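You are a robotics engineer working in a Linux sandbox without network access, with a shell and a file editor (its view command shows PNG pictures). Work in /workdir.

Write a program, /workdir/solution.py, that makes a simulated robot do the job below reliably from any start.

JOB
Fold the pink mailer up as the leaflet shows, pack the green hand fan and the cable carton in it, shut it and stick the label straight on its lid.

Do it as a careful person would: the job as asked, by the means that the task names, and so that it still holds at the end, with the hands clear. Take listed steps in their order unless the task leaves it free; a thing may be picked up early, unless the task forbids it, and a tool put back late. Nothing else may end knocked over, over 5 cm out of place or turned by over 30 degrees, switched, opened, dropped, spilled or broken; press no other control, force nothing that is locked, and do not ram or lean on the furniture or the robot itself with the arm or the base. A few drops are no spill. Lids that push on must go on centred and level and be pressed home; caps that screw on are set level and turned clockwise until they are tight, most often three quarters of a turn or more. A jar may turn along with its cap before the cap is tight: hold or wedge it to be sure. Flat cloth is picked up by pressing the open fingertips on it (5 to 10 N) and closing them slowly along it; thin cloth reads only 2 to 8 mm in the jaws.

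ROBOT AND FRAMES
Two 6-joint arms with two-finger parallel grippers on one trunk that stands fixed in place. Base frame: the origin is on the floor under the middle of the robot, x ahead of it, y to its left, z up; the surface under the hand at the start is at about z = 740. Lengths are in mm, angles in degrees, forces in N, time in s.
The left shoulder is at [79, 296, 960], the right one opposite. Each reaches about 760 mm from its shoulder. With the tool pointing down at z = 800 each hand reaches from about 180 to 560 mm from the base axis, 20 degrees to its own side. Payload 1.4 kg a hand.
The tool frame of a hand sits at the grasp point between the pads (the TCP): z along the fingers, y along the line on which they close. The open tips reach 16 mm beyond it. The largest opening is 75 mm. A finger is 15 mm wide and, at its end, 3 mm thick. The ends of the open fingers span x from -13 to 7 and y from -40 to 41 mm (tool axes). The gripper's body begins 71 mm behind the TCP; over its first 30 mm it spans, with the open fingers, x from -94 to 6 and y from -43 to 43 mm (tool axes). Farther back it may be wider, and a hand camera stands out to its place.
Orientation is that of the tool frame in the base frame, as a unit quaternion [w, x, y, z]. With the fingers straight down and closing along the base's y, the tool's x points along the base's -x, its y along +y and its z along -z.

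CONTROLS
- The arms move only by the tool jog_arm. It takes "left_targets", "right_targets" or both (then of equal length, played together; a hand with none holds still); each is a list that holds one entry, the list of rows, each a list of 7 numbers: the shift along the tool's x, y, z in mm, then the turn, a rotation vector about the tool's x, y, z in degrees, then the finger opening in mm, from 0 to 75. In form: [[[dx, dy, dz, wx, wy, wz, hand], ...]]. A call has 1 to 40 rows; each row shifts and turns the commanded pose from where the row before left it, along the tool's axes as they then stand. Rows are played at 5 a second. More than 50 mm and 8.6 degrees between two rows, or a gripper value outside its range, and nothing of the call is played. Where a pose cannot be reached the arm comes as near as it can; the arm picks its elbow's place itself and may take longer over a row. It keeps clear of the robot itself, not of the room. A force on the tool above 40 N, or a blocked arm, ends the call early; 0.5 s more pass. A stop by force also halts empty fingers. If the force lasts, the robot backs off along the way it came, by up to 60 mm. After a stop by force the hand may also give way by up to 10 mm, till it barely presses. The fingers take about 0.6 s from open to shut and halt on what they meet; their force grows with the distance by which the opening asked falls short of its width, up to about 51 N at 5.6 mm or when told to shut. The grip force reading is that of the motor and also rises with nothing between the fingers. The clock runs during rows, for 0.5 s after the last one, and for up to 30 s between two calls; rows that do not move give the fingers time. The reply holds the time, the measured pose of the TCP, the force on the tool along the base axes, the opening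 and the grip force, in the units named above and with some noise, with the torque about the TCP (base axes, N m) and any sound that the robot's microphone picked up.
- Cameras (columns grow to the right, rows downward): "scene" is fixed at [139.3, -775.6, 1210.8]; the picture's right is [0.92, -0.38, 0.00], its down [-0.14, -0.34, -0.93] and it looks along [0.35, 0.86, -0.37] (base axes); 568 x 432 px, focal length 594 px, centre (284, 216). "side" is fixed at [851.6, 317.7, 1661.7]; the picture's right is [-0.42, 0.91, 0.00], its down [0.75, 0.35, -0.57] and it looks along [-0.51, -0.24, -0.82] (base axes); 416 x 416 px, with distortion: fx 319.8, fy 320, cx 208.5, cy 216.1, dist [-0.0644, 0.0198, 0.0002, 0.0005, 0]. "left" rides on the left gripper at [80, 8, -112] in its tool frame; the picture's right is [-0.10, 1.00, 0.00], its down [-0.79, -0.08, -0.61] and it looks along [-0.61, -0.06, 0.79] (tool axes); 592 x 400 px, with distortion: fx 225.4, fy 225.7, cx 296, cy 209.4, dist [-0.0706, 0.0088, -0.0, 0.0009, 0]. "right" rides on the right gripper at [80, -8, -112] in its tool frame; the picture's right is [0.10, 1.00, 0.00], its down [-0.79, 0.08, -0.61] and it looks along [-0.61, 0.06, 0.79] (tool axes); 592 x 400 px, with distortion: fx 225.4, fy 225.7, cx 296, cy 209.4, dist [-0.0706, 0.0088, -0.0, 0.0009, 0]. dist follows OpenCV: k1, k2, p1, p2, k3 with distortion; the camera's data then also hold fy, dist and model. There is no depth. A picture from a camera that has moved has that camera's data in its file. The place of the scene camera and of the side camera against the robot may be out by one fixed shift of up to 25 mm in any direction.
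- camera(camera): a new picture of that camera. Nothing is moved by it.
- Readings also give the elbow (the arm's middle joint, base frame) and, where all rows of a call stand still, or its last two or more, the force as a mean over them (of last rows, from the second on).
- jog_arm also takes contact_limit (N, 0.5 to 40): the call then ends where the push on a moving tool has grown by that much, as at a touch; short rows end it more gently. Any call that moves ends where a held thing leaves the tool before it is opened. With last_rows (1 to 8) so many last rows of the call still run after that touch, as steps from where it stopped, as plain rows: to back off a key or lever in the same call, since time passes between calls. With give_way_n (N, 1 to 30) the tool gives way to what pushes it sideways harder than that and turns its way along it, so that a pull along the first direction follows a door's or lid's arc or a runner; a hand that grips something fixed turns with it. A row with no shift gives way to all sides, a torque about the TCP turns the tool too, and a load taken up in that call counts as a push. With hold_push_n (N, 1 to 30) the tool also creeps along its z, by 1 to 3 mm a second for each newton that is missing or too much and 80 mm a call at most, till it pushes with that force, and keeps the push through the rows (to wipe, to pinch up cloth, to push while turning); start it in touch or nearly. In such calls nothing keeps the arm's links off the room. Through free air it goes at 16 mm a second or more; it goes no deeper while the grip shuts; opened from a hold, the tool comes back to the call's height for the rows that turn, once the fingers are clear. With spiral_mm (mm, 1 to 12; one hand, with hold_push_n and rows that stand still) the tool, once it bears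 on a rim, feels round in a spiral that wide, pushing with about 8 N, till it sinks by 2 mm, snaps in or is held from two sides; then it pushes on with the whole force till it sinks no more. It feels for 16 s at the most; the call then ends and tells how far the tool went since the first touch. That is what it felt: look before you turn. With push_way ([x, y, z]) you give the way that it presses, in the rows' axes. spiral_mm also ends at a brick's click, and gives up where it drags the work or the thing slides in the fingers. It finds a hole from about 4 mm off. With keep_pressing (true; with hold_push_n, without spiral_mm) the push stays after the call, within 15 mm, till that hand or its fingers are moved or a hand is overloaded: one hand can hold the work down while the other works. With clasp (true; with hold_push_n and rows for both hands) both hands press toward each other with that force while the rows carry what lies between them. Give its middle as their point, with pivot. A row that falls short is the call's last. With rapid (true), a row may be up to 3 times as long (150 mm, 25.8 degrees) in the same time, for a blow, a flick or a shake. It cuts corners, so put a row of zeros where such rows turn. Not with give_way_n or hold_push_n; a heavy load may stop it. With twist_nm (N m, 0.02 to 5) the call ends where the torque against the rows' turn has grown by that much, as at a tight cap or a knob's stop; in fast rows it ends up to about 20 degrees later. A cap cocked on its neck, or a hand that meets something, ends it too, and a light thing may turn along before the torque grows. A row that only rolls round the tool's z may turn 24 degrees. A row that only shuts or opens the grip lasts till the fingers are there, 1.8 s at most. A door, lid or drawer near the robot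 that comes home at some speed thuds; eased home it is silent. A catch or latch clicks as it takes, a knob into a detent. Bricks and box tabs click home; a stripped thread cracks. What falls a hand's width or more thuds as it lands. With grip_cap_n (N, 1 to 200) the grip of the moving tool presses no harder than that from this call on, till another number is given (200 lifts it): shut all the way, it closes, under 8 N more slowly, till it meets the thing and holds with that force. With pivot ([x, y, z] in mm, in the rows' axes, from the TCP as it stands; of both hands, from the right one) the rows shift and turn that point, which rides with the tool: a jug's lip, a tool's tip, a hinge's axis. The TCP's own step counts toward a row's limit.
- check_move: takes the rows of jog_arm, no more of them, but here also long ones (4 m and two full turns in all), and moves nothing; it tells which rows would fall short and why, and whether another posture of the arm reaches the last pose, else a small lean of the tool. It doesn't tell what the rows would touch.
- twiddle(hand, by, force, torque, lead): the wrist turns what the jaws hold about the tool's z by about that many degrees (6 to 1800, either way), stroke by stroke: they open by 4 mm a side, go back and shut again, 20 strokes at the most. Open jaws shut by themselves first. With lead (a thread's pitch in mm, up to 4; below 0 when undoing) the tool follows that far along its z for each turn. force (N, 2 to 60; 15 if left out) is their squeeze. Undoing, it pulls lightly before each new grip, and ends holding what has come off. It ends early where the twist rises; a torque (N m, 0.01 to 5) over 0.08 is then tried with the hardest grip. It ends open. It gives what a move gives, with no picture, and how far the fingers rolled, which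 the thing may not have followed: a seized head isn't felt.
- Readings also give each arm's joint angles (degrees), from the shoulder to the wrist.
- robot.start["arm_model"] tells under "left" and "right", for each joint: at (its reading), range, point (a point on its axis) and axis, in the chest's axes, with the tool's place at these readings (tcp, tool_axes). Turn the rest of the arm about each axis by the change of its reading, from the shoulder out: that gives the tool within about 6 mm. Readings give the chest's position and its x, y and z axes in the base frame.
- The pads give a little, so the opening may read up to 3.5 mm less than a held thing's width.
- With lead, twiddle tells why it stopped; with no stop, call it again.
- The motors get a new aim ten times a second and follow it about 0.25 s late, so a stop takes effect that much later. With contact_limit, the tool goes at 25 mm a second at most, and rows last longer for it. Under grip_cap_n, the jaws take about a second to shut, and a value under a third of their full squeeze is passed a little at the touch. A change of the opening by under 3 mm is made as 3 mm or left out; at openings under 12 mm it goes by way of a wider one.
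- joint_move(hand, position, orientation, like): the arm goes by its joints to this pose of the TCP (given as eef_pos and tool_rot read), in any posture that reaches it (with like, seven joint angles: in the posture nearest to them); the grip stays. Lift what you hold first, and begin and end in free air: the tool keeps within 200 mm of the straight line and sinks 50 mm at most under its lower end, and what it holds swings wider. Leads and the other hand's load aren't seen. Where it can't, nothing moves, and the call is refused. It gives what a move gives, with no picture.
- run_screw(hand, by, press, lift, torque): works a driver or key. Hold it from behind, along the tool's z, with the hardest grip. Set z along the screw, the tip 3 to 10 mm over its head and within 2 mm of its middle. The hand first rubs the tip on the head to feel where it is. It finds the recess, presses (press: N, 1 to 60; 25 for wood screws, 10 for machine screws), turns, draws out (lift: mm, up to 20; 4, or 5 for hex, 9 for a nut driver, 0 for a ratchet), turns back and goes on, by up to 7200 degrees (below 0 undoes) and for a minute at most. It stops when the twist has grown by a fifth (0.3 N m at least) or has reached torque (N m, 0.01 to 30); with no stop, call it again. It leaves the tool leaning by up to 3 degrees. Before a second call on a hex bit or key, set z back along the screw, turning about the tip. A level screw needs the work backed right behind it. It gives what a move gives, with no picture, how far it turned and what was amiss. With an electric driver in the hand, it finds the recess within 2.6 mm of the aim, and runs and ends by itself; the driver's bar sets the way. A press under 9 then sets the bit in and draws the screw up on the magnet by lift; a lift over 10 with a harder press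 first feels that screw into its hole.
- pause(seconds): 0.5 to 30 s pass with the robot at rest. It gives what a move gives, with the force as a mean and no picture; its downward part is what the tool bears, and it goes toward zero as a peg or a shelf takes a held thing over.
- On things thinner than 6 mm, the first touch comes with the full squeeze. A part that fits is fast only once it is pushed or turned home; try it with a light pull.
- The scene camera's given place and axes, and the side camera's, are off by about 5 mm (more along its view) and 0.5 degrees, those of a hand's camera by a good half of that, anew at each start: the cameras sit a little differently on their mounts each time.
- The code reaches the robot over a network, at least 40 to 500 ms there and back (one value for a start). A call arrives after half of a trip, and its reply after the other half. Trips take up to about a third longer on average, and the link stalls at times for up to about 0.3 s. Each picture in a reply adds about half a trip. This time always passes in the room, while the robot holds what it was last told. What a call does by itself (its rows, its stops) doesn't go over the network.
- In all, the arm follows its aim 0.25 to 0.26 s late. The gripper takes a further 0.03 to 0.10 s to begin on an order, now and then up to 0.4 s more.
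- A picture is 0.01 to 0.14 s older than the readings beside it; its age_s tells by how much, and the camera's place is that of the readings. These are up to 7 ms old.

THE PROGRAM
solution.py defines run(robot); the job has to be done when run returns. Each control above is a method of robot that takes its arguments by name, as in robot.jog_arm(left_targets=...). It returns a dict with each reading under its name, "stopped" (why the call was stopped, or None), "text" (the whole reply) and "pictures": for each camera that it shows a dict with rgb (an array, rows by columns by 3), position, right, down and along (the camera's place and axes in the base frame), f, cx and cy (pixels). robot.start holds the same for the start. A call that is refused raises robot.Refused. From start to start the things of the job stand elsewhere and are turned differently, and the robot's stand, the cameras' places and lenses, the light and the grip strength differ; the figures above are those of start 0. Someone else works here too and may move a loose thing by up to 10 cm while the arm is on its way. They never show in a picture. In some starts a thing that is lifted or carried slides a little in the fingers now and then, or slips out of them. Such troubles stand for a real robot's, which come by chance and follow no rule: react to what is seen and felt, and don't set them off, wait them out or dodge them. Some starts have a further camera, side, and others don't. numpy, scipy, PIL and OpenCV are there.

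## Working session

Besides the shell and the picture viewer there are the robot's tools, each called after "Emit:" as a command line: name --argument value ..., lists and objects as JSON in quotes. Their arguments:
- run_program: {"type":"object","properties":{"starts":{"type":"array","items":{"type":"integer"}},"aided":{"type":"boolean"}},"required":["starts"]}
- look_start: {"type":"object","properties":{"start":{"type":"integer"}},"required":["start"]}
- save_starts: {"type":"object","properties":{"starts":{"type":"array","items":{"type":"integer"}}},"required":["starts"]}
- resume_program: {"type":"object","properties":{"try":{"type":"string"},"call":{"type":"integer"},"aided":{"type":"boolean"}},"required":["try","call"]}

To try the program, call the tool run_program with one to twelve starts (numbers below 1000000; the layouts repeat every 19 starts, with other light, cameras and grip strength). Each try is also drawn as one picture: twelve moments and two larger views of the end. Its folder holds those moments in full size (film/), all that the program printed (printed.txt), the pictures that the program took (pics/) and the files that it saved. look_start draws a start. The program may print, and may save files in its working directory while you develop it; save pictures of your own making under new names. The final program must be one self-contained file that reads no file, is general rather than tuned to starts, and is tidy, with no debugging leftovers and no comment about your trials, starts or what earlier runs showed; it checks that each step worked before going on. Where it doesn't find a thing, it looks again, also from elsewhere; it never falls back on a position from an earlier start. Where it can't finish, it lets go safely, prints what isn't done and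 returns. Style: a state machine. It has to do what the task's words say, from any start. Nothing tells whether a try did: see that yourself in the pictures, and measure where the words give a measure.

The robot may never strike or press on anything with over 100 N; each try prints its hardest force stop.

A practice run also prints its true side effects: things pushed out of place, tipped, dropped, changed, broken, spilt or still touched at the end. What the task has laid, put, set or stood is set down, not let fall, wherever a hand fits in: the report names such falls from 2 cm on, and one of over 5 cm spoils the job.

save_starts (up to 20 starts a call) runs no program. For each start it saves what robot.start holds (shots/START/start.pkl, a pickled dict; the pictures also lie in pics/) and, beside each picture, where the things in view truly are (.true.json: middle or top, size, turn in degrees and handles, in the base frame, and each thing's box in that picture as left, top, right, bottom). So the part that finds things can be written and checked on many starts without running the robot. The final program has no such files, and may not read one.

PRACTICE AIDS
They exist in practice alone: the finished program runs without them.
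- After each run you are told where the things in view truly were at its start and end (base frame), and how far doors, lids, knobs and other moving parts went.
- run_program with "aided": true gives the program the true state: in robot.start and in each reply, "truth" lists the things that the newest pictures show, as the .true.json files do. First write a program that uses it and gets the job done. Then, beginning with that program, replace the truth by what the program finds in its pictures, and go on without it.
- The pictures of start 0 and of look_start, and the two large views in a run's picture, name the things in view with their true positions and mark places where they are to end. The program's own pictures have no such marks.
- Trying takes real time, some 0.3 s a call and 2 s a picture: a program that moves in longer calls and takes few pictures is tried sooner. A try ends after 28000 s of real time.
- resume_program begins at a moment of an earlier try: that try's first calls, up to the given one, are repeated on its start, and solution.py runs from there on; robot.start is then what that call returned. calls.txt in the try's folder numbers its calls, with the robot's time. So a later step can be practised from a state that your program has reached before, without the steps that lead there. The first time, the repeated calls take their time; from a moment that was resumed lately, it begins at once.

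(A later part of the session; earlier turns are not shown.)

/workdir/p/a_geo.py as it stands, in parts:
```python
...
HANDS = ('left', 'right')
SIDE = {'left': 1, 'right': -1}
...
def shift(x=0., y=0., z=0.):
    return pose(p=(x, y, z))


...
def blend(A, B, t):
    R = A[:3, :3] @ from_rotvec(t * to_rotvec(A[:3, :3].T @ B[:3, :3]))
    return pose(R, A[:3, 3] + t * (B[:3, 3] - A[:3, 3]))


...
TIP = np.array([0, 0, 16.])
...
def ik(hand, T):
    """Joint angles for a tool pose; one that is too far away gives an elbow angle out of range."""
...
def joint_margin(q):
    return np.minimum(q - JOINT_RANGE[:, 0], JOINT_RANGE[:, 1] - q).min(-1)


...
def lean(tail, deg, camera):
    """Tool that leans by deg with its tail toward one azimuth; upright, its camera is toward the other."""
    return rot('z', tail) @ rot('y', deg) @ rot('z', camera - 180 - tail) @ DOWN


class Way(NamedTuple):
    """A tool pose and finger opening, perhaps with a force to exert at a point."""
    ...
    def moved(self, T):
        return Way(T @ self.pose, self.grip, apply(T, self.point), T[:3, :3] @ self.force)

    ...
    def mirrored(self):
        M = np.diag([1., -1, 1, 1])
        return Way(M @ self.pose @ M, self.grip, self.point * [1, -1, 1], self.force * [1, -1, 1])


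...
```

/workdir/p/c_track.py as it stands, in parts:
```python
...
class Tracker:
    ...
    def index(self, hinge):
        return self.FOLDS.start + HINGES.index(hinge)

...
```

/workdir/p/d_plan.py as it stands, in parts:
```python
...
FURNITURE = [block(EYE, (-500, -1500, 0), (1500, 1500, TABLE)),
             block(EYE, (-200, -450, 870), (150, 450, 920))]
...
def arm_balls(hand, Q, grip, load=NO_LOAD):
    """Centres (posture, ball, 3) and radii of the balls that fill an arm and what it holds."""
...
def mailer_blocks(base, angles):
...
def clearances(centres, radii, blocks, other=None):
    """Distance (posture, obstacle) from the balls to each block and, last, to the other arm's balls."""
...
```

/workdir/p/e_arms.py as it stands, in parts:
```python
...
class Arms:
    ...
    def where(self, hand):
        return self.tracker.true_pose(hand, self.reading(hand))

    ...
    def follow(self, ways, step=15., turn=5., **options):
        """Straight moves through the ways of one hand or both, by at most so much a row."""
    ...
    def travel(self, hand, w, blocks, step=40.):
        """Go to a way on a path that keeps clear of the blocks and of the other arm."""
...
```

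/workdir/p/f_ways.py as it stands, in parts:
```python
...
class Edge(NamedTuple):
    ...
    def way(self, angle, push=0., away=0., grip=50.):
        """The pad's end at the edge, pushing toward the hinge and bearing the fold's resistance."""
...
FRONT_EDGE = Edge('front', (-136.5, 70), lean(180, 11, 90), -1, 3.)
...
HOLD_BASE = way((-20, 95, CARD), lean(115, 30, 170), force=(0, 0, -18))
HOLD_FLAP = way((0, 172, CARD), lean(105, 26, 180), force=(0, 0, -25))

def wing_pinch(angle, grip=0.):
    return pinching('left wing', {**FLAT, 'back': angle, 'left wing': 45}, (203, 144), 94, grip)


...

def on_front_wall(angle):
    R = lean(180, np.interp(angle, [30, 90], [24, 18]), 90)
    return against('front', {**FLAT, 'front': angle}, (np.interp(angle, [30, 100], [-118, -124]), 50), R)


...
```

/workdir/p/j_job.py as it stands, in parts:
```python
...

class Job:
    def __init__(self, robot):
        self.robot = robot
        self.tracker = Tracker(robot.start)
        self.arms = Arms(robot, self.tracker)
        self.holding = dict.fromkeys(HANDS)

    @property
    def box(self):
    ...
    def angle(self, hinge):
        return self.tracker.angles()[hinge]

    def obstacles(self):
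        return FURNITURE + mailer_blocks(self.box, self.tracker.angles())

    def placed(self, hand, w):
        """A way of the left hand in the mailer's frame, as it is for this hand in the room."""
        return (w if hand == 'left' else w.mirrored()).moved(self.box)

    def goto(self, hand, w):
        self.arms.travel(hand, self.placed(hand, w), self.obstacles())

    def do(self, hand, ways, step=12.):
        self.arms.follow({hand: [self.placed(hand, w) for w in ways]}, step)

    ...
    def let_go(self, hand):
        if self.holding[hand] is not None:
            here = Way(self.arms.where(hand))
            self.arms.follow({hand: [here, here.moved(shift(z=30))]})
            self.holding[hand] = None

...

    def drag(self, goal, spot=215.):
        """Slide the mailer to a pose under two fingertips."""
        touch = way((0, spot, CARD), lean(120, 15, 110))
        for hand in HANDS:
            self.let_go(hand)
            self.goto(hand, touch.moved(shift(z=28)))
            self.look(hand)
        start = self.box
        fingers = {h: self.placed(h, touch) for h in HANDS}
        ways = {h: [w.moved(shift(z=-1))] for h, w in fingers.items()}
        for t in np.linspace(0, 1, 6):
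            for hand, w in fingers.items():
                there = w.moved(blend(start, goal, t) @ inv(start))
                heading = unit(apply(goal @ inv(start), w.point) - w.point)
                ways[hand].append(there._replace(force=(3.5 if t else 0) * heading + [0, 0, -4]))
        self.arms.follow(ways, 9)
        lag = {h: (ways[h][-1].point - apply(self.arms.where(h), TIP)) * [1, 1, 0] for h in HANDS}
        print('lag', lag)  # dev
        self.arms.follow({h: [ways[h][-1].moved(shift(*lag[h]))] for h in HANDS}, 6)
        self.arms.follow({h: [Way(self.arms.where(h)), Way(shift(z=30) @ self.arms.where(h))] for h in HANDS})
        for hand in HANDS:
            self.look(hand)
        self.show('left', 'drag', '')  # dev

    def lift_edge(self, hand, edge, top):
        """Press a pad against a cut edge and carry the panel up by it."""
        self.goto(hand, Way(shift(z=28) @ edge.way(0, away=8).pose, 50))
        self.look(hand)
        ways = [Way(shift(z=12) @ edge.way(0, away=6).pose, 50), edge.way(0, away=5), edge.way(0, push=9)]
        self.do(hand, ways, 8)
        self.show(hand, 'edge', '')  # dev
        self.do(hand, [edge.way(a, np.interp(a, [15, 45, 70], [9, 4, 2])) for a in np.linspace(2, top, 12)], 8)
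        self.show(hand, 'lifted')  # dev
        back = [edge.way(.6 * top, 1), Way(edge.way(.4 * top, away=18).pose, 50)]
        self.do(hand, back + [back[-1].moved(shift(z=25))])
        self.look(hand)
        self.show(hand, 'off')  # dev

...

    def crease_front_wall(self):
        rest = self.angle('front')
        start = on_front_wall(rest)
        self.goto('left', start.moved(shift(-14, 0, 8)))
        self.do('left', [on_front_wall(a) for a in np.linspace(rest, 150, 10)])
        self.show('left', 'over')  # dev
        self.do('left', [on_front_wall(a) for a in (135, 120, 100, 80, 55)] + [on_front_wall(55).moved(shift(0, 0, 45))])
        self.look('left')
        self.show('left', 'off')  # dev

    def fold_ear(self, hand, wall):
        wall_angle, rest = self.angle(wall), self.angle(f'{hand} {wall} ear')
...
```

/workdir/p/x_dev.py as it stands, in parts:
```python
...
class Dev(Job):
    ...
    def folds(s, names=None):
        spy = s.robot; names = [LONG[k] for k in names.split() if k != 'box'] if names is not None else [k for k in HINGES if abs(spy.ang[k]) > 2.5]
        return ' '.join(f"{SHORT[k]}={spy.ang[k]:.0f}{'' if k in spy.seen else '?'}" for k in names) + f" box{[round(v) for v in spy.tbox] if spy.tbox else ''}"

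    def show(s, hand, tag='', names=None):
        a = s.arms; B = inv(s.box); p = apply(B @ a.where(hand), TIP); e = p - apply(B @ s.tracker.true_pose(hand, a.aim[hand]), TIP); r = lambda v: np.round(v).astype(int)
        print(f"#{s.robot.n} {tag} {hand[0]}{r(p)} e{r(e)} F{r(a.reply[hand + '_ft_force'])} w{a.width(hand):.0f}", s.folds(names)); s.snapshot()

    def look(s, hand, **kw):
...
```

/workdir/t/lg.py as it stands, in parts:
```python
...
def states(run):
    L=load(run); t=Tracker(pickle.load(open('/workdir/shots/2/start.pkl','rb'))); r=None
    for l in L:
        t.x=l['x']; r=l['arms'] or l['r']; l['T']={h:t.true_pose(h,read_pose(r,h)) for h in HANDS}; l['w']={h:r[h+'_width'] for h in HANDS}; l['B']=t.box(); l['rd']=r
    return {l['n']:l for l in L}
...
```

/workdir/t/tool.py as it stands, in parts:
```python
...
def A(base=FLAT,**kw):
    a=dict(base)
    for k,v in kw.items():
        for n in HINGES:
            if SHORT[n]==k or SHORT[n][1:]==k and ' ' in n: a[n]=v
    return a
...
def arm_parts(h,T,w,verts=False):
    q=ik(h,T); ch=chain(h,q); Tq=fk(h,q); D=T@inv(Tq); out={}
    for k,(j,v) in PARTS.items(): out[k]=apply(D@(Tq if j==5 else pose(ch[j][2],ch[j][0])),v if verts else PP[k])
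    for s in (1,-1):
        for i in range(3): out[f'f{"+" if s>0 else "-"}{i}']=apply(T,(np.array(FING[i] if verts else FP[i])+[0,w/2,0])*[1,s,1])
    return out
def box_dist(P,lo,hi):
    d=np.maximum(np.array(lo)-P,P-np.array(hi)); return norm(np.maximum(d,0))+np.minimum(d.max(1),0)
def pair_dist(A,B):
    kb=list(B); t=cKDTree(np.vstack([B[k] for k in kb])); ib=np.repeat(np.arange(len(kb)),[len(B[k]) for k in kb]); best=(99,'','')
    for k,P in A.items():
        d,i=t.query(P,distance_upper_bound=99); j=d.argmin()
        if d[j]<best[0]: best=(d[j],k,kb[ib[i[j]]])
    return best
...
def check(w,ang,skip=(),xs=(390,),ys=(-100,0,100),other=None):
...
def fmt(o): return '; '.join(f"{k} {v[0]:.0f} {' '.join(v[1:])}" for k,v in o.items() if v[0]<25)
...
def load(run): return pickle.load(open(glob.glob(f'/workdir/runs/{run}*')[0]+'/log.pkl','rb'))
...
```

```bash
cd /workdir && cat t/tool.py t/lg.py t/dry.py tmp/e.py; ls runs | tail -5; df -h . | tail -1
```

```text
import glob,pickle,sys,os
for _f in sorted(glob.glob('/workdir/p/[a-w]_*.py')): exec(compile(open(_f).read(),_f,'exec'))
from scipy.spatial import cKDTree, ConvexHull
np.set_printoptions(suppress=True, precision=1, linewidth=200)
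SHORT = {h: (h[0].upper() + {'front ear': 'fe', 'back ear': 'be'}.get(h.split(' ', 1)[1], h.split()[-1][:3]) if ' ' in h else h) for h in HINGES}
LONG = {v: k for k, v in SHORT.items()}
def A(base=FLAT,**kw):
    a=dict(base)
    for k,v in kw.items():
        for n in HINGES:
            if SHORT[n]==k or SHORT[n][1:]==k and ' ' in n: a[n]=v
    return a
def hullpts(V,step):
    V=np.array(V,float); h=ConvexHull(V); out=[]
    for s in h.simplices:
        a,b,c=V[s]; n=int(np.ceil(max(norm(b-a),norm(c-a),norm(c-b))/step))
        out+=[a+(b-a)*i/n+(c-a)*j/n for i in range(n+1) for j in range(n+1-i)]
    out=np.array(out); _,k=np.unique(np.round(out/step*1.2),axis=0,return_index=True); return np.r_[V,out[k]]
def boxv(x,y,z): return [(a,b,c) for a in x for b in y for c in z]
def cyl(p,q,r,n=12):
    p,q=np.array(p,float),np.array(q,float); d=unit(q-p); u=unit(np.cross(d,[.3,.5,.81])); v=np.cross(d,u)
    return [e+r*(np.cos(a)*u+np.sin(a)*v) for e in (p,q) for a in np.arange(n)*2*np.pi/n]
FING=[boxv((-8,7),(0,3),(16,))+boxv((-33,7),(0,6.6),(-14,)), boxv((-33,7),(0,6.6),(-14,))+boxv((-68,7),(0,18),(-42,)), boxv((-68,7),(0,18),(-42,))+boxv((-95,7),(0,25),(-52,-60))]
PARTS={'rail':(5,boxv((-95,7),(-46,46),(-57,-82))),'barrel':(5,cyl((-44,0,-82),(-44,0,-195),29)),'boom':(5,boxv((-15,80),(-5,5),(-116,-126))),'cam':(5,[np.array(v)@rot('y',38)+[87,0,-121] for v in boxv((-12,12),(-20,20),(-12,12))]),
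 'yawm':(3,cyl((-35,0,74.4),(-97,0,74.4),30)),'pitch':(3,cyl((0,-35,0),(0,35,0),32)+boxv((-60,-30),(-25,25),(60,))),'fore':(2,cyl((-60,0,40),(-60,0,215),36))}
PP={k:hullpts(v,9 if j==5 else 14) for k,(j,v) in PARTS.items()}; FP=[hullpts(v,s) for v,s in zip(FING,(4,6,8))]
def arm_parts(h,T,w,verts=False):
    q=ik(h,T); ch=chain(h,q); Tq=fk(h,q); D=T@inv(Tq); out={}
    for k,(j,v) in PARTS.items(): out[k]=apply(D@(Tq if j==5 else pose(ch[j][2],ch[j][0])),v if verts else PP[k])
    for s in (1,-1):
        for i in range(3): out[f'f{"+" if s>0 else "-"}{i}']=apply(T,(np.array(FING[i] if verts else FP[i])+[0,w/2,0])*[1,s,1])
    return out
def box_dist(P,lo,hi):
    d=np.maximum(np.array(lo)-P,P-np.array(hi)); return norm(np.maximum(d,0))+np.minimum(d.max(1),0)
def pair_dist(A,B):
    kb=list(B); t=cKDTree(np.vstack([B[k] for k in kb])); ib=np.repeat(np.arange(len(kb)),[len(B[k]) for k in kb]); best=(99,'','')
    for k,P in A.items():
        d,i=t.query(P,distance_upper_bound=99); j=d.argmin()
        if d[j]<best[0]: best=(d[j],k,kb[ib[i[j]]])
    return best
def poly_dist(poly,p):
    a=poly[None]; e=np.roll(poly,-1,0)[None]-a; d=p[:,None]-a
    t=np.clip((d*e).sum(2)/(e*e).sum(2),0,1); return norm(d-t[...,None]*e).min(1)*~inside(poly,p)
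def panel_clear(parts,B,ang,skip=(),far=30):
    "skip: panels that the fingers may touch"
    ks=[k for k in parts if k!='fore']; P=np.vstack([parts[k] for k in ks]); ib=np.repeat(np.arange(len(ks)),[len(parts[k]) for k in ks]); fin=np.array([k[:2] in('f+','f-') for k in ks])[ib]
    best=(far,'','')
    for n,T in panel_poses(B,ang).items():
        Q=(P-T[:3,3])@T[:3,:3]; po=PANELS[n].outline; m=(np.abs(Q[:,2]-1.5)<best[0]+2)&(Q[:,:2]>po.min(0)-best[0]).all(1)&(Q[:,:2]<po.max(0)+best[0]).all(1)
        if SHORT.get(n,n) in skip: m&=~fin
        if m.any():
            d=np.hypot(poly_dist(po,Q[m,:2]),np.maximum(np.abs(Q[m,2]-1.5)-1.5,0)); i=d.argmin()
            if d[i]<best[0]: best=(d[i],ks[ib[m][i]],SHORT.get(n,n))
    return best
def check(w,ang,skip=(),xs=(390,),ys=(-100,0,100),other=None):
    "left-hand way in the box frame"
    out={}
    def put(k,v): out[k]=min(out.get(k,v),v)
    for x in xs:
      for i,y in enumerate(ys):
        B=on_table(x,y,0); T=B@w.pose; q=ik('left',T); m=np.minimum(q-JOINT_RANGE[:,0],JOINT_RANGE[:,1]-q); put('lim',(m.min(),f'q{m.argmin()} y{y}'))
        if m.min()<-5: continue
        P=arm_parts('left',T,w.grip)
        put('table',min((V[:,2].min()-740,k) for k,V in P.items() if k[-1]!='0'))
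        put('plate',min((box_dist(V,(-200,-450,870),(150,450,920)).min(),k) for k,V in P.items()))
        if i in (0,len(ys)-1) and x==xs[0]: put('card',panel_clear(P,B,ang,skip))
        if other is not None and i==len(ys)//2: put('hand',pair_dist(P,arm_parts('right',B@other.mirrored().pose,other.grip)))
    return out
def fmt(o): return '; '.join(f"{k} {v[0]:.0f} {' '.join(v[1:])}" for k,v in o.items() if v[0]<25)
def worst(o): return min(v[0] for v in o.values())
def faces_of(V):
    V=np.array(V,float); return [V[s] for s in ConvexHull(V).simplices]
def scene(B,ang,hands,extra=()):
    F=[(apply(T,np.c_[PANELS[n].outline,np.full(len(PANELS[n].outline),1.5)]),(170,160,245),True) for n,T in panel_poses(B,ang).items()]
    for h,(T,w) in hands.items():
        for k,V in arm_parts(h,T,w,True).items(): F+=[(f,(200,120,60) if h=='left' else (70,170,70),False) for f in faces_of(V)]
    for V in extra: F+=[(f,(110,110,110),False) for f in faces_of(V)]
    return F
def render(F,B,az,el,c=(0,0,70),size=(400,330),sc=.75):
    d=-np.array([cosd(el)*cosd(az),cosd(el)*sind(az),sind(el)]); r=unit(np.cross(d,[0,0,1])); R=np.c_[r,np.cross(d,r),d]
    W,Hh=size; im=np.full((Hh,W,3),235,np.uint8); Z=np.full((Hh,W),1e9)
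    for P,col,edge in F:
        Q=(apply(inv(B),P)-c)@R*sc+[W/2,Hh/2,0]; n=unit(np.cross(Q-Q.mean(0),np.roll(Q,-1,0)-Q.mean(0)).sum(0))
        lo=np.maximum(Q[:,:2].min(0).astype(int)-1,0); hi=np.minimum(Q[:,:2].max(0).astype(int)+2,size)
        if (hi<=lo).any(): continue
        m=np.zeros((hi-lo)[::-1],np.uint8); pts=np.int32((Q[:,:2]-lo)*16); cv2.fillPoly(m,[pts],1,shift=4)
        if edge: cv2.polylines(m,[pts],True,2,1,shift=4)
        x,y=np.meshgrid(np.arange(lo[0],hi[0]),np.arange(lo[1],hi[1])); z=np.clip(Q[0,2]-(n[0]*(x-Q[0,0])+n[1]*(y-Q[0,1]))/(n[2] if abs(n[2])>1e-3 else 1e-3),Q[:,2].min(),Q[:,2].max())-(m==2)*.8
        s=np.s_[lo[1]:hi[1],lo[0]:hi[0]]; k=(m>0)&(z<Z[s]); Z[s][k]=z[k]
        im[s][k]=np.array(col)*(.55+.45*abs(n@[.3,.5,.81])); im[s][k&(m==2)]=(40,20,90)
    return im
def sheet(ims,cols,f='/workdir/tmp/a.png'):
    ims=list(ims); H=max(i.shape[0] for i in ims); W=max(i.shape[1] for i in ims)
    ims=[np.pad(i,((0,H-i.shape[0]),(0,W-i.shape[1]),(0,0))) for i in ims]
    while len(ims)%cols: ims.append(ims[0]*0)
    cv2.imwrite(f,np.vstack([np.hstack(ims[i:i+cols]) for i in range(0,len(ims),cols)]))
def draw(states,views,B=None,cols=None,**kw):
    B=on_table(390,0,0) if B is None else B
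    sheet([render(scene(B,ang,{h:(B@(w if h=='left' else w.mirrored()).pose,w.grip) for h,w in hands.items()}),B,*v,**kw) for v in views for ang,hands in states],cols or len(states))
def load(run): return pickle.load(open(glob.glob(f'/workdir/runs/{run}*')[0]+'/log.pkl','rb'))
def optimise(f,x0,steps,n=250,seed=0):
    rng=np.random.default_rng(seed); x=np.array(x0,float); best=f(x); s=1.
    for i in range(n):
        c=x+rng.normal(0,1,len(x))*np.array(steps)*s*(rng.random(len(x))<max(.3,2/len(x))); v=f(c)
        if v>best: x,best=c,v
        s=1-.8*i/n
    return x,best
from tool import *
def states(run):
    L=load(run); t=Tracker(pickle.load(open('/workdir/shots/2/start.pkl','rb'))); r=None
    for l in L:
        t.x=l['x']; r=l['arms'] or l['r']; l['T']={h:t.true_pose(h,read_pose(r,h)) for h in HANDS}; l['w']={h:r[h+'_width'] for h in HANDS}; l['B']=t.box(); l['rd']=r
    return {l['n']:l for l in L}
if __name__=='__main__':
    S=states(sys.argv[1]); ns=eval('[%s]'%sys.argv[2])
    if sys.argv[3]=='pic':
        ims=[]
        for n in ns:
            if S[n]['call']=='camera':
                im=list(S[n]['r']['pictures'].values())[0]['rgb'][...,::-1].copy(); cv2.putText(im,str(n),(4,16),0,.6,(0,255,255),2); ims.append(cv2.resize(im,None,fx=float(sys.argv[5]),fy=float(sys.argv[5]),interpolation=cv2.INTER_AREA))
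        sheet(ims,int(sys.argv[4]))
    elif sys.argv[3]=='txt':
        for n in ns:
            l=S[n]; print(n,l['call'],'%.1f'%l['rd']['time_s'],*[f"{h[0]}{apply(inv(l['B'])@l['T'][h],TIP).round()}" for h in HANDS],*[f"{SHORT[k]}={v:.0f}" for k,v in l['ang'].items() if abs(v)>2 and k in l['seen']],l['tbox'],l['x'][42:45])
    else:
        kw=eval('dict(%s)'%sys.argv[4]) if len(sys.argv)>4 else {}; ims=[]
        for v in eval(sys.argv[3]):
            for n in ns:
                l=S[n]; im=render(scene(l['B'],l['ang'],{h:(l['T'][h],l['w'][h]) for h in HANDS},[boxv((50,150),(-450,450),(870,920))]),l['B'],*v,**kw); cv2.putText(im,str(n),(4,14),0,.5,(0,0,0),1); ims.append(im)
        sheet(ims,len(ns))
import sys,pickle,os
sys.path.insert(0,'/workdir/t'); import tool as T, numpy as np, time
g={'__name__':'sol'}; exec(compile(open('/workdir/solution.py').read(),'solution.py','exec'),g); g['DRY']=True; worst={}
class Fake:
    def __init__(s): s.start=pickle.load(open('/workdir/shots/%s/start.pkl'%os.environ.get('S','2'),'rb')); s.t=0
    def __getattr__(s,k):
        def call(**kw):
            j=s.job; r=dict(s.start,stopped=None,text='time: 0',truth=[]); s.t+=.5+.2*max([len(v[0]) for a,v in kw.items() if a.endswith('targets')],default=0); r['time_s']=s.t
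            for h in T.HANDS:
                A=s.last.get(h,j.arms.aim[h]); r[h+'_eef_pos']=A[:3,3]; r[h+'_tool_rot']=np.roll(T.Rotation.from_matrix(A[:3,:3]).as_quat(),1); r[h+'_width']=j.arms.grip[h]
            return r
        return call
fake=Fake(); fake.last={}
init=g['Dev'].__init__
def init2(s,r):
    fake.job=s; r.tbox=r.tbox or [318,-10,741,-2,0]; init(s,r)
g['Dev'].__init__=init2
follow=g['Arms'].follow; play=g['Arms'].play; travel=g['Arms'].travel
def follow2(s,ways,*a,**k):
    f=sys._getframe(1)
    while f.f_code.co_name in('do','follow2'): f=f.f_back
    w=worst.setdefault(f.f_code.co_name,dict(lim=(99,),hand=(99,),plate=(99,),table=(99,)))
    for i in range(min(map(len,ways.values()))):
        for h in ways: s_.true[h]=(ways[h][i].pose,ways[h][i].grip)
        A={h:T.arm_parts(h,*s_.true.get(h,(s.where(h),s.grip[h]))) for h in T.HANDS}; w['hand']=min(w['hand'],T.pair_dist(A['left'],A['right']))
        for h in ways:
            q=T.ik(h,s.aim_for(h,ways[h][i])); w['lim']=min(w['lim'],(T.joint_margin(q),h[0],str(q.round())))
            w['plate']=min(w['plate'],*[(T.box_dist(P,(-200,-450,870),(150,450,920)).min(),h[0],k) for k,P in A[h].items()])
            w['table']=min(w['table'],*[(P[:,2].min()-740,h[0],k) for k,P in A[h].items() if k[-1]!='0'])
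    for h in ways: fake.last[h]=s.tracker.command(h,ways[h][-1].pose)
    follow(s,ways,*a,**k)
def travel2(s,h,w,*a,**k):
    fake.last.pop(h,0); s_.true.pop(h,0); t=time.time(); travel(s,h,w,*a,**k)
    if time.time()-t>3: print('slow plan %.0f s'%(time.time()-t),sys._getframe(2).f_code.co_name)
class s_: true={}
g['Arms'].follow=follow2; g['Arms'].travel=travel2
D=g['Dev']; D.look=lambda s,*a,**k:None; D.show=lambda s,*a,**k:None; D.snapshot=lambda s,*a:None
def after(name,f):
    if not hasattr(D,name): return
    old=getattr(D,name)
    def new(s,*a,**k):
        out=old(s,*a,**k)
        for key,v in f(*a,**k).items():
            if key=='box': s.tracker.x[42:45]=v[0,3],v[1,3],T.yaw_of(v)
            else: s.tracker.x[s.tracker.index(key)]=v
        return out
    setattr(D,name,new)
after('drag',lambda goal,*a,**k:{'box':goal}); after('lift_edge',lambda h,e,top:{e.hinge.replace('left',h):.55*(top-9)})
after('raise_back_wall',lambda:{'back':30}); after('crease_back_wall',lambda:{'back':75}); after('crease_front_wall',lambda:{'front':73})
after('fold_ear',lambda h,w:{f'{h} {w} ear':80}); after('roll_side',lambda h,*a:{f'{h} outer':90,f'{h} top':90,f'{h} inner':90})
try: g['run'](fake); print('dry done, t=%.0f'%fake.t)
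finally:
    for t,w in worst.items():
        bad=[f"{k} {v[0]:.0f} {' '.join(v[1:])}" for k,v in w.items() if v[0]<dict(lim=4,hand=15,plate=12,table=4)[k]]
        if bad: print(repr(t),'; '.join(bad))
RESUME=('030',20)
def experiment(j):
    j.hold('right',HOLD_LID); j.lift_edge('left',WING_EDGE,50); j.snapshot('wing')
    j.hold('right',HOLD_FLAP); j.raise_back_wall(); j.snapshot('raised'); j.crease_back_wall(); j.snapshot('back')
    j.drag(on_table(390,20,0))
    j.hold('right',HOLD_BASE); j.lift_edge('left',FRONT_EDGE,70); j.snapshot('front0')
    j.hold('right',HOLD_FLAP); j.crease_front_wall(); j.snapshot('front')
    j.fold_ear('left','back'); j.fold_ear('left','front'); j.snapshot('left ears')
    j.hold('left',HOLD_FLAP); j.let_go('right'); j.fold_ear('right','back'); j.fold_ear('right','front'); j.snapshot('ears')
    j.lift_edge('right',FLAP_EDGE,70); j.roll_side('right')
029_start2
030_start2
031_start2
032_start2
033_start2
/dev/vda        252G  2.0G   80G   3% /
```

View /workdir/start0/pics/000_side.png

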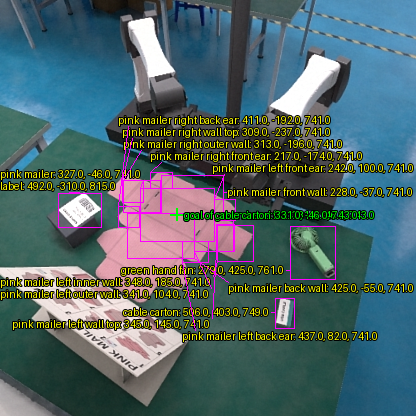

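View /workdir/start0/pics/000_scene.png

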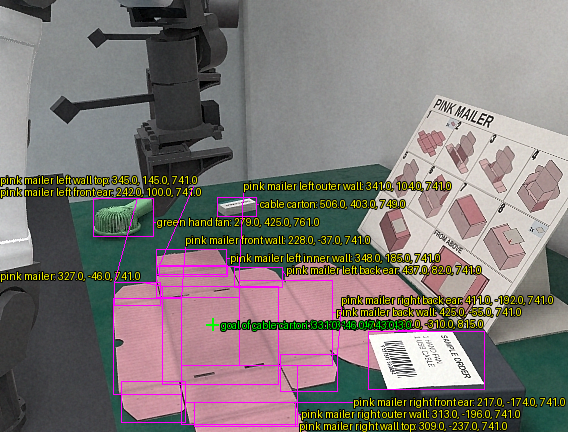

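```bash
cd /workdir && python3 - <<'E'
import pickle,glob
L=pickle.load(open('runs/032_start2/log.pkl','rb'))
for l in L[::-1]:
    if l['r'].get('truth'):
        for t in l['r']['truth'][:30]:
            if any(k in t['name'] for k in ('back wall','fan','carton','label')) or t['name']=='pink mailer': print(t)
        break
print(L[-1]['r']['text'][:1500])
E
cat runs/032_start2/printed.txt | head -50; ls runs/032_start2
```

```text
{'name': 'pink mailer', 'centre': [355.0, 11.0, 741.0], 'size': [226.0, 123.0, 3.0], 'yaw': -87.0, 'tilt': 0, 'foot_top_z': [740.0, 743.0]}
{'name': 'green hand fan', 'centre': [248.0, 391.0, 761.0], 'size': [92.0, 189.0, 42.0], 'yaw': -166.0, 'tilt': 4, 'foot_top_z': [733.0, 789.0], 'handles': [[239.0, 426.0, 756.0]]}
{'name': 'cable carton', 'centre': [537.0, 202.0, 749.0], 'size': [75.0, 40.0, 18.0], 'yaw': -173.0, 'tilt': 0, 'foot_top_z': [740.0, 758.0]}
{'name': 'label', 'centre': [503.0, -377.0, 815.0], 'size': [100.0, 100.0, 0.0], 'yaw': -97.0, 'tilt': 0, 'foot_top_z': [814.0, 816.0]}
{'name': 'pink mailer back wall', 'centre': [435.0, 16.0, 774.0], 'moves': 'turns', 'axis': [0.06, -1.0, 0.0], 'pivot': [416.0, 14.0, 741.0], 'now': 60.3, 'shut_open': [90.0, 0.0]}
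time_s: 129.4
left_eef_pos: [252.7, 85.9, 796.5]
left_tool_rot: [0.099, 0.634, 0.766, -0.023]
left_ft_force: [1.6, 0.1, -0.5]
left_wrist_torque: [-0.02, 0.01, 0.0]
left_width: 50.4
left_grasp_force: 0.1
left_joint angles: [51.9, 16.2, 0.0, 131.1, 21.0, 89.8, -27.3]
left_elbow: [118.1, 226.2, 1214.1]
right_eef_pos: [337.0, -79.0, 767.4]
right_tool_rot: [0.167, -0.144, 0.944, 0.247]
right_ft_force: [-1.1, -0.2, 0.9]
right_wrist_torque: [0.06, -0.02, 0.02]
right_width: 0.0
right_grasp_force: 40.0
right_joint angles: [27.5, 26.3, 0.0, 134.1, -9.3, 70.0, 15.5]
right_elbow: [180.8, -236.8, 1197.0]
left joints allow a turn about the tool's z of: [30.0, -150.0]
chest position: [0.1, 0.2, 960.0]
chest axes: [[1.0, 0.0, 0.0], [0.0, 1.0, 0.0], [0.0, 0.0, 1.0]]
stops so far: 1
stopped in row 11 (left hand): the arm was blocked (arm near the robot's body); the commanded pose is now the measured one
#22 hold r[193 -85   1] e[53 30 54] F[ 3  1 16] w0  box[331, 8, 742, -1, 0]
#25 edge l[200 135   8] e[ 5 45 -3] F[-3  8  3] w51  box[331, 8, 742, -1, 0]
#26 lifted l[196 103  50] e[-1  2 -4] F[1 0 0] w50 Lwin=3 box[331, 8, 742, -1, 0]
#28 off l[200 156  52] e[-2 -1 -6] F[ 0  0 -1] w50 Lwin=3 box[331, 8, 742, -1, 0]
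== wing @28 t=51 Lwin=3 box[331, 8, 742, -1, 0]
#31 hold r[  -4 -174    1] e[45 43 34] F[ 0  3 21] w0  box[331, 8, 741, -1, 0]
#34 under l[207 121  19] e[ 3 14 -7] F[-5  1  0] w40 Lwin=20 box[332, 8, 743, -1, 1]
#35 pinch l[205 119  24] e[ 1 -1  4] F[-3 -1  1] w3 Lwin=42 box[331, 8, 744, -1, 1]
#36 raised l[ 93 122 139] e[ 0  2 -3] F[ 1 -1  2] w3 back=55 lid=12 Lwin=41 box[318, 8, 745, 3, 2]
#38 off l[171 150 122] e[ 0 -1 -2] F[ 5  1 -1] w40 back=18 Lwin=20 box[319, 8, 741, 2, 0]
== raised @38 t=76 back=18 Lwin=20 box[319, 8, 741, 2, 0]
#41 over l[-50  52  72] e[17 -8 18] F[ 2  4 12] w0 back=140 lid=20 tuck=-9 Lwin=20 Rbe=-6 box[319, 8, 741, 3, 0]
#43 off l[161 189 157] e[-1 -1  1] F[-2 -2  0] w0 back=69 lid=20? Lwin=20 box[319, 8, 741, 3, 0]
== back @43 t=98 back=69 lid=20? Lwin=20 box[319, 8, 741, 3, 0]
lag {'left': array([-19.4,  -1.6,  -0. ]), 'right': array([-16.6,  -4.4,  -0. ])}
#53 drag l[ 58 221  33] e[-3  1 -2] F[-1  0 -1] w0  box[354, 10, 741, 3, 0]
#55 hold r[-23 -95   2] e[52 46 37] F[ 0  0 18] w0  box[354, 10, 741, 3, 0]
  NOTE 56 ["stopped in row 11 (left hand): the arm was blocked (arm near the robot's body); the commanded pose is now the measured one"]
TROUBLE 56 the move was stopped: stopped in row 11 (left hand): the arm was blocked (arm near the robot's body); the commanded pose is now the measured one ['experiment', 'lift_edge', 'goto', 'travel', 'play']
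== end @56 t=129 back=60 lid=20? Lwin=19? box[355, 11, 741, 3, 0]
calls.txt
film
film.png
log.pkl
pics
printed.txt
snaps.pkl
solution.py
```

View /workdir/tmp/tops.png

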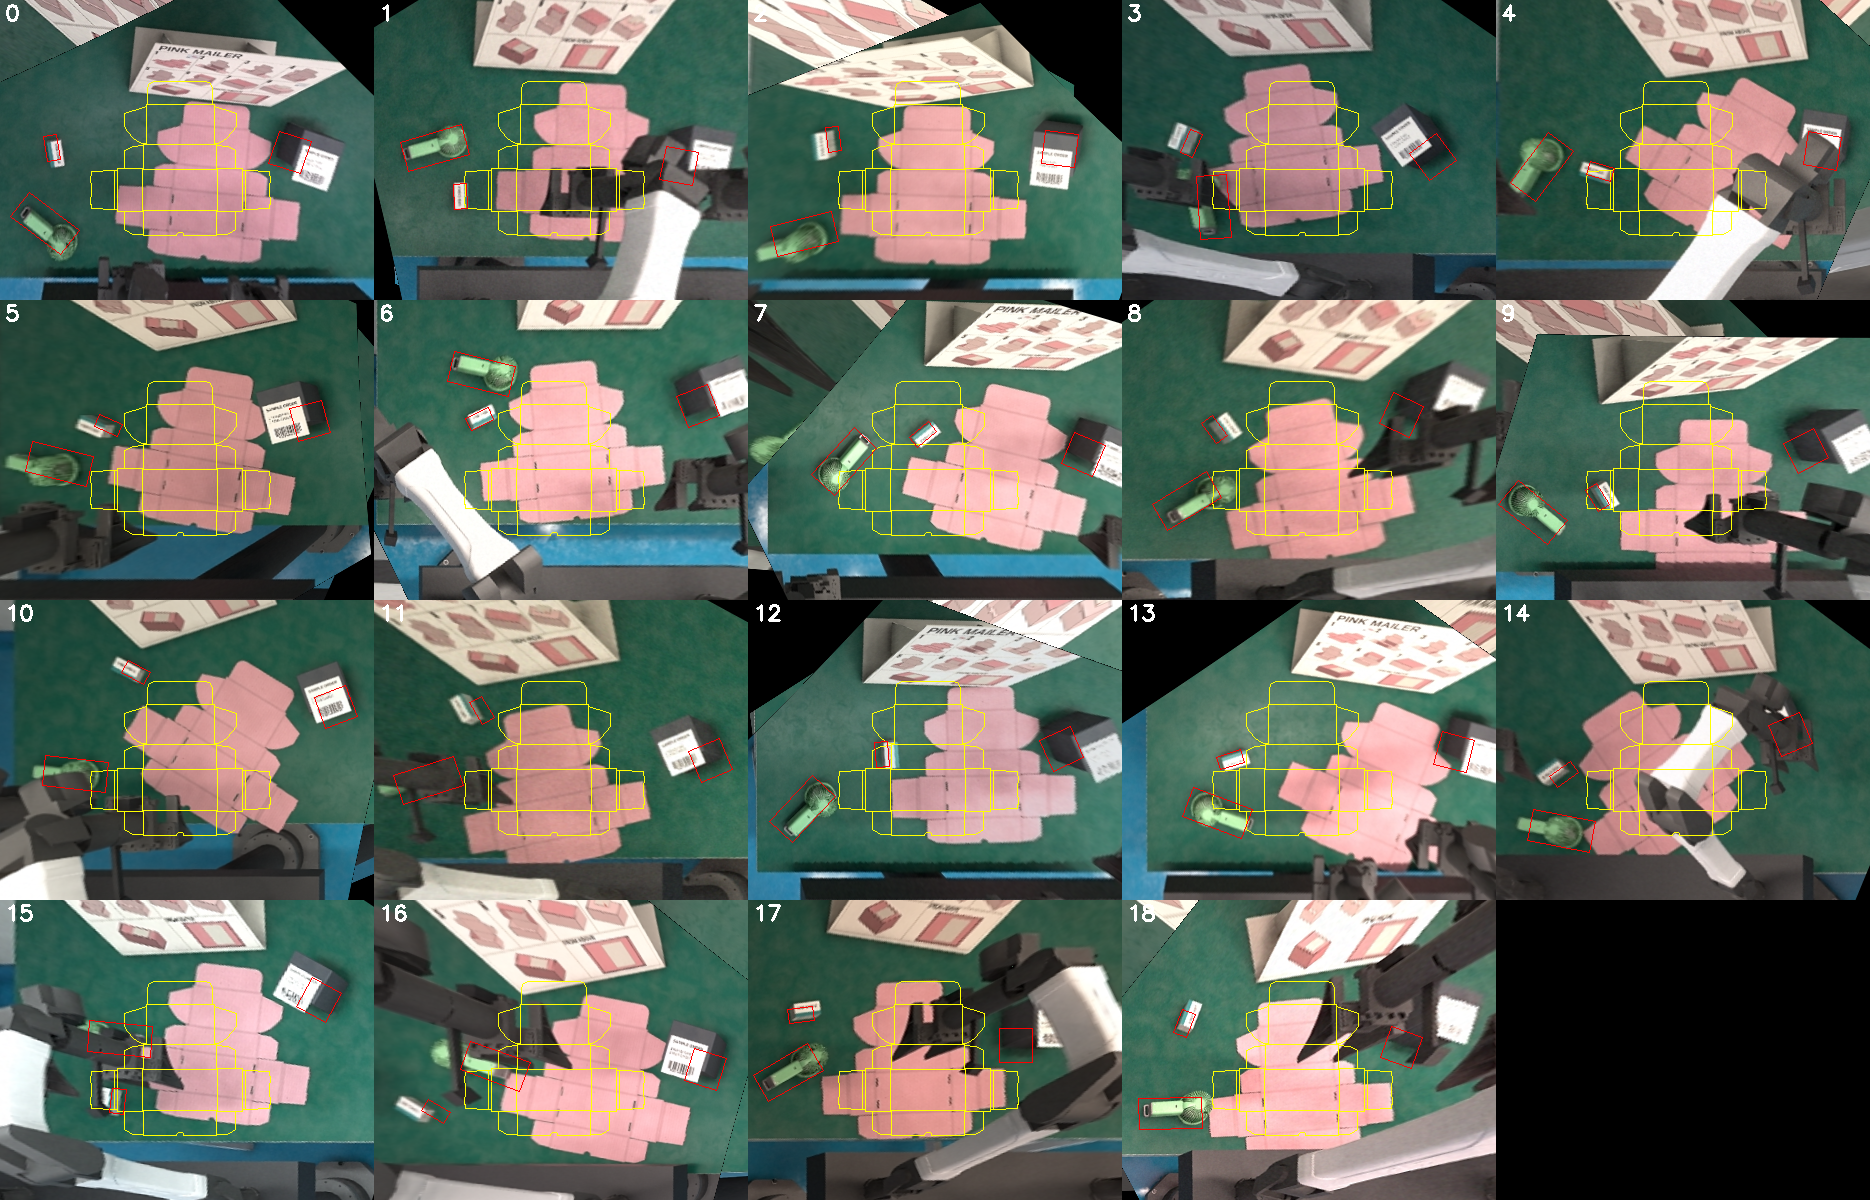

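```bash
cd /workdir && python3 - <<'E'
import re
s=open('p/f_ways.py').read()
s=s.replace('''def wing_pinch(''','''def at_edge(spot, camera, push=0.):
    """Shut fingertips on the table that press sideways against the blank's left edge."""
    R = lean(90, 3, camera)
    corners = np.array([(x, y, TIP[2]) for x in (-8, 7) for y in (-3, 3)])
    return way((*spot, -1), R, 0, corners[(corners @ R[1]).argmin()], (0, -push, -1.5))


def wing_pinch(''')
open('p/f_ways.py','w').write(s)
s=open('p/j_job.py').read()
a=s.index('    def drag('); b=s.index('    def lift_edge(')
s=s[:a]+'''    def ease(self, hand, ways):
        """The least room, in degrees to a joint's end or in mm to the surroundings, along ways in the room."""
        Q = np.array([ik(hand, w.pose) for w in ways])
        gaps = clearances(*arm_balls(hand, Q, max(w.grip for w in ways)), FURNITURE[1:] + self.others)
        return min(joint_margin(Q).min(), gaps.min())

    def drag(self, goal, spots):
        """Slide the mailer toward a pose, clamped between two fingertips."""
        path = [blend(self.box, goal, t) for t in np.linspace(0, 1, 7)]

        def best(hand, spot):
            options = [sided(hand, at_edge(spot, camera, 3.5)) for camera in (180, 205, 230, 255)]
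            return max(((self.ease(hand, [w.moved(T) for T in path]), w) for w in options), key=lambda o: o[0])

        plans = [{h: best(h, spot) for h in HANDS} for spot in spots]
        plan = max(plans, key=lambda p: min(20, *(ease for ease, _ in p.values())))
        print('ease', [[round(e) for e, _ in p.values()] for p in plans])  # dev
        fingers = {h: w for h, (_, w) in plan.items()}

        def off(hand, out, up):
            return Way(self.box @ shift(0, out * SIDE[hand], up) @ fingers[hand].pose)

        for hand in HANDS:
            self.let_go(hand)
            self.arms.travel(hand, off(hand, 10, 30), self.obstacles())
            self.look(hand)
        path = [blend(self.box, goal, t) for t in np.linspace(0, 1, 7)]
        ways = {h: [off(h, 9, 8), off(h, 8, -3), w.moved(path[0])] for h, w in fingers.items()}
        self.arms.follow(ways, 8)
        self.arms.follow({h: [w.moved(T) for T in path] for h, w in fingers.items()}, 12)
        lag = {h: (goal @ w.pose - self.arms.where(h))[:3, 3] * [1, 0, 0] for h, w in fingers.items()}
        print('lag', lag, self.folds(''))  # dev
        self.arms.follow({h: [w.moved(shift(*lag[h]) @ goal)] for h, w in fingers.items()}, 6)
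        here = {h: Way(self.arms.where(h)) for h in HANDS}
        self.arms.follow({h: [w.moved(shift(0, 8 * SIDE[h], up)) for up in (0, 35)] for h, w in here.items()})
        for hand in HANDS:
            self.look(hand)
        self.show('left', 'drag', '')  # dev

'''+s[b:]
s=s.replace('''        return (w if hand == 'left' else w.mirrored()).moved(self.box)''','''        return sided(hand, w).moved(self.box)''')
s=s.replace('''        self.holding = dict.fromkeys(HANDS)
''','''        self.holding = dict.fromkeys(HANDS)
        self.others = []
''')
s=s.replace("return FURNITURE + mailer_blocks(","return FURNITURE + self.others + mailer_blocks(")
s=s.replace('''class Job:''','''def sided(hand, w):
    return w if hand == 'left' else w.mirrored()


class Job:''')
s=s.replace('''    def crease_front_wall(self):
        rest = self.angle('front')
        start = on_front_wall(rest)
        self.goto('left', start.moved(shift(-14, 0, 8)))
        self.do('left', [on_front_wall(a) for a in np.linspace(rest, 150, 10)])
        self.show('left', 'over')  # dev
        self.do('left', [on_front_wall(a) for a in (135, 120, 100, 80, 55)] + [on_front_wall(55).moved(shift(0, 0, 45))])
''','''    def crease_front_wall(self):
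        rest = self.angle('front')
        start = on_front_wall(rest)
        self.goto('left', start.moved(shift(-14, 0, 8)))
        self.do('left', [on_front_wall(a) for a in np.linspace(rest, 135, 8)])
        self.show('left', 'over')  # dev
        for a in (150, 165, 178):
            self.do('left', [on_front_wall(a, 3)])
            self.show('left', f'over {a}')  # dev
        self.do('left', [on_front_wall(a) for a in (150, 135, 120, 100, 80, 62)] + [on_front_wall(62).moved(shift(0, 0, 45))])
''')
open('p/j_job.py','w').write(s)
s=open('p/f_ways.py').read()
s=s.replace('''def on_front_wall(angle):''','''def on_front_wall(angle, force=0.):''').replace("[-118, -124]), 50), R)","[-118, -124]), 50), R, force=force)")
open('p/f_ways.py','w').write(s)
E
cat > t/o4.py <<'E'
from tool import *
ang=A(back=70,lid=10,Lwin=20)
for nm,H in (('base',HOLD_BASE),('flap',HOLD_FLAP)):
    print(nm,fmt(check(H,ang,skip=('base','Lout'))))
for a in (0,30,70): print('edge',a,fmt(check(FRONT_EDGE.way(a),A(ang,front=a),skip=('front',),other=HOLD_BASE)))
for a in (30,90,135,150,170): print('wall',a,fmt(check(on_front_wall(a),A(ang,front=a),skip=('front',),other=HOLD_FLAP)))
E
cd t; python3 o4.py
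```

```text
base table 24 f+1; card 5 yawm Lwin
flap card 11 f+0 Ltop
edge 0 card 24 f+0 base
edge 30 
edge 70 
wall 30 plate 10 barrel
wall 90 
wall 135 
wall 150 
wall 170 card 10 f-0 base
```

```bash
cd /workdir/t && cat > o5.py <<'E'
from lg import *
S=states('032'); l=S[56]; T=l['T']['left']; print(T, l['B'][:3,3])
for nm,TT in (('end',T),('goal',l['B']@shift(z=28)@FRONT_EDGE.way(0,away=8).pose)):
    P=arm_parts('left',TT,50); print(nm,TT[:3,3],{k:round(box_dist(V,(-200,-450,870),(150,450,920)).min()) for k,V in P.items()}, pair_dist(P,arm_parts('right',l['T']['right'],0)))
E
python3 o5.py; python3 lg.py 032 55,56 "[(90,10),(180,80)]" "c=(-60,0,120)"; ls ../runs/032_start2/film
```

```text
[[ -0.1   1.    0.1 254.9]
 [  1.    0.1  -0.1 104.8]
 [ -0.1   0.1  -1.  792.7]
 [  0.    0.    0.    1. ]] [345.8  13.  740. ]
end [254.9 104.8 792.7] {'rail': 47, 'barrel': 64, 'boom': 71, 'cam': 54, 'yawm': 95, 'pitch': 96, 'fore': 130, 'f+0': 140, 'f+1': 127, 'f+2': 121, 'f-0': 98, 'f-1': 70, 'f-2': 53} (np.float64(95.24846169877127), 'f+2', 'rail')
goal [219.2  76.3 787.5] {'rail': 14, 'barrel': 16, 'boom': 36, 'cam': 19, 'yawm': 37, 'pitch': 56, 'fore': 113, 'f+0': 111, 'f+1': 93, 'f+2': 84, 'f-0': 83, 'f-1': 53, 'f-2': 34} (np.float64(70.78714634532139), 'f+2', 'rail')
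00_31s.png
01_38s.png
02_51s.png
03_56s.png
04_62s.png
05_67s.png
06_88s.png
07_98s.png
08_104s.png
09_109s.png
10_126s.png
11_130s.png
```

View /workdir/tmp/a.png

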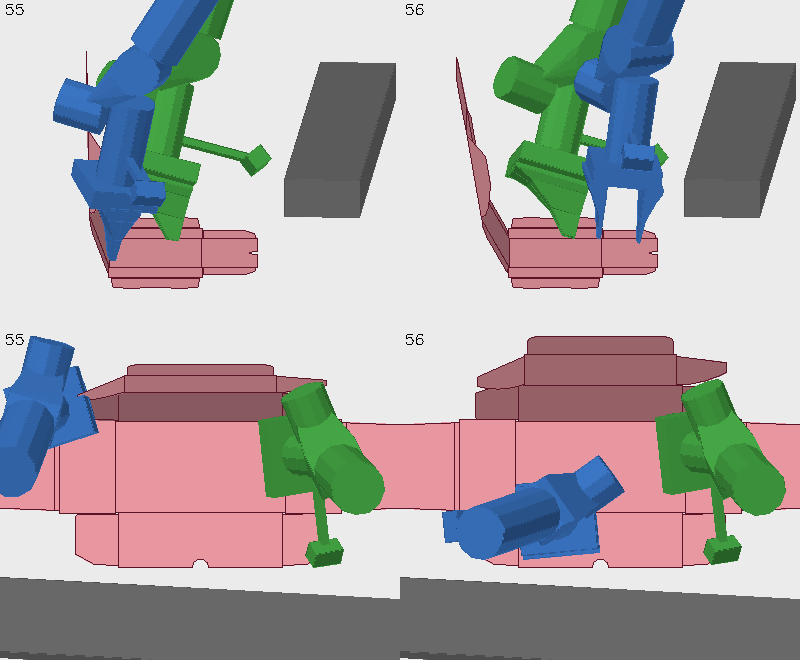

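```bash
cd /workdir && python3 - <<'E'
import cv2,numpy as np
a=[cv2.imread(f'runs/032_start2/film/{n}.png') for n in ('10_126s','11_130s')]
print([x.shape for x in a]); cv2.imwrite('tmp/a.png',np.hstack(a))
import pickle
L=pickle.load(open('runs/032_start2/log.pkl','rb'))
E
tail -3 runs/032_start2/calls.txt | cut -c1-600; python3 - <<'E'
import pickle,numpy as np
s=pickle.load(open('/workdir/shots/2/start.pkl','rb')); print(s['arm_model']['left'])
E
```

```text
[(400, 640, 3), (400, 640, 3)]
54 122.6 s jog_arm
55 125.9 s jog_arm
56 129.4 s jog_arm
{'at': [14.43, 11.16, 0.0, 97.94, 70.5, 90.2, 14.44], 'range': [[-148.0, 173.0], [-88.0, 118.0], [0.0, 0.0], [2.0, 175.0], [-88.0, 88.0], [2.0, 178.0], [-118.0, 118.0]], 'point': [[60.0, 300.0, -40.9], [79.4, 295.0, 0.0], [79.4, 295.0, 0.0], [128.9, 282.3, 259.0], [372.1, 219.7, 235.5], [410.8, 209.7, 161.8], [372.9, 219.6, 126.2]], 'axis': [[0.0, 0.0, -1.0], [0.2492, 0.9685, 0.0], [0.0, 0.0, 0.0], [0.2492, 0.9685, 0.0], [0.2492, 0.9685, 0.0], [0.9684, -0.2492, 0.007], [-0.0076, -0.0017, 1.0]], 'slides': [False, False, False, False, False, False, False], 'tcp': [329.9, 219.8, -5.1], 'tool_axes': [[-1.0, -0.0003, -0.0076], [-0.0003, 1.0, 0.0017], [0.0076, 0.0017, -1.0]]}
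```

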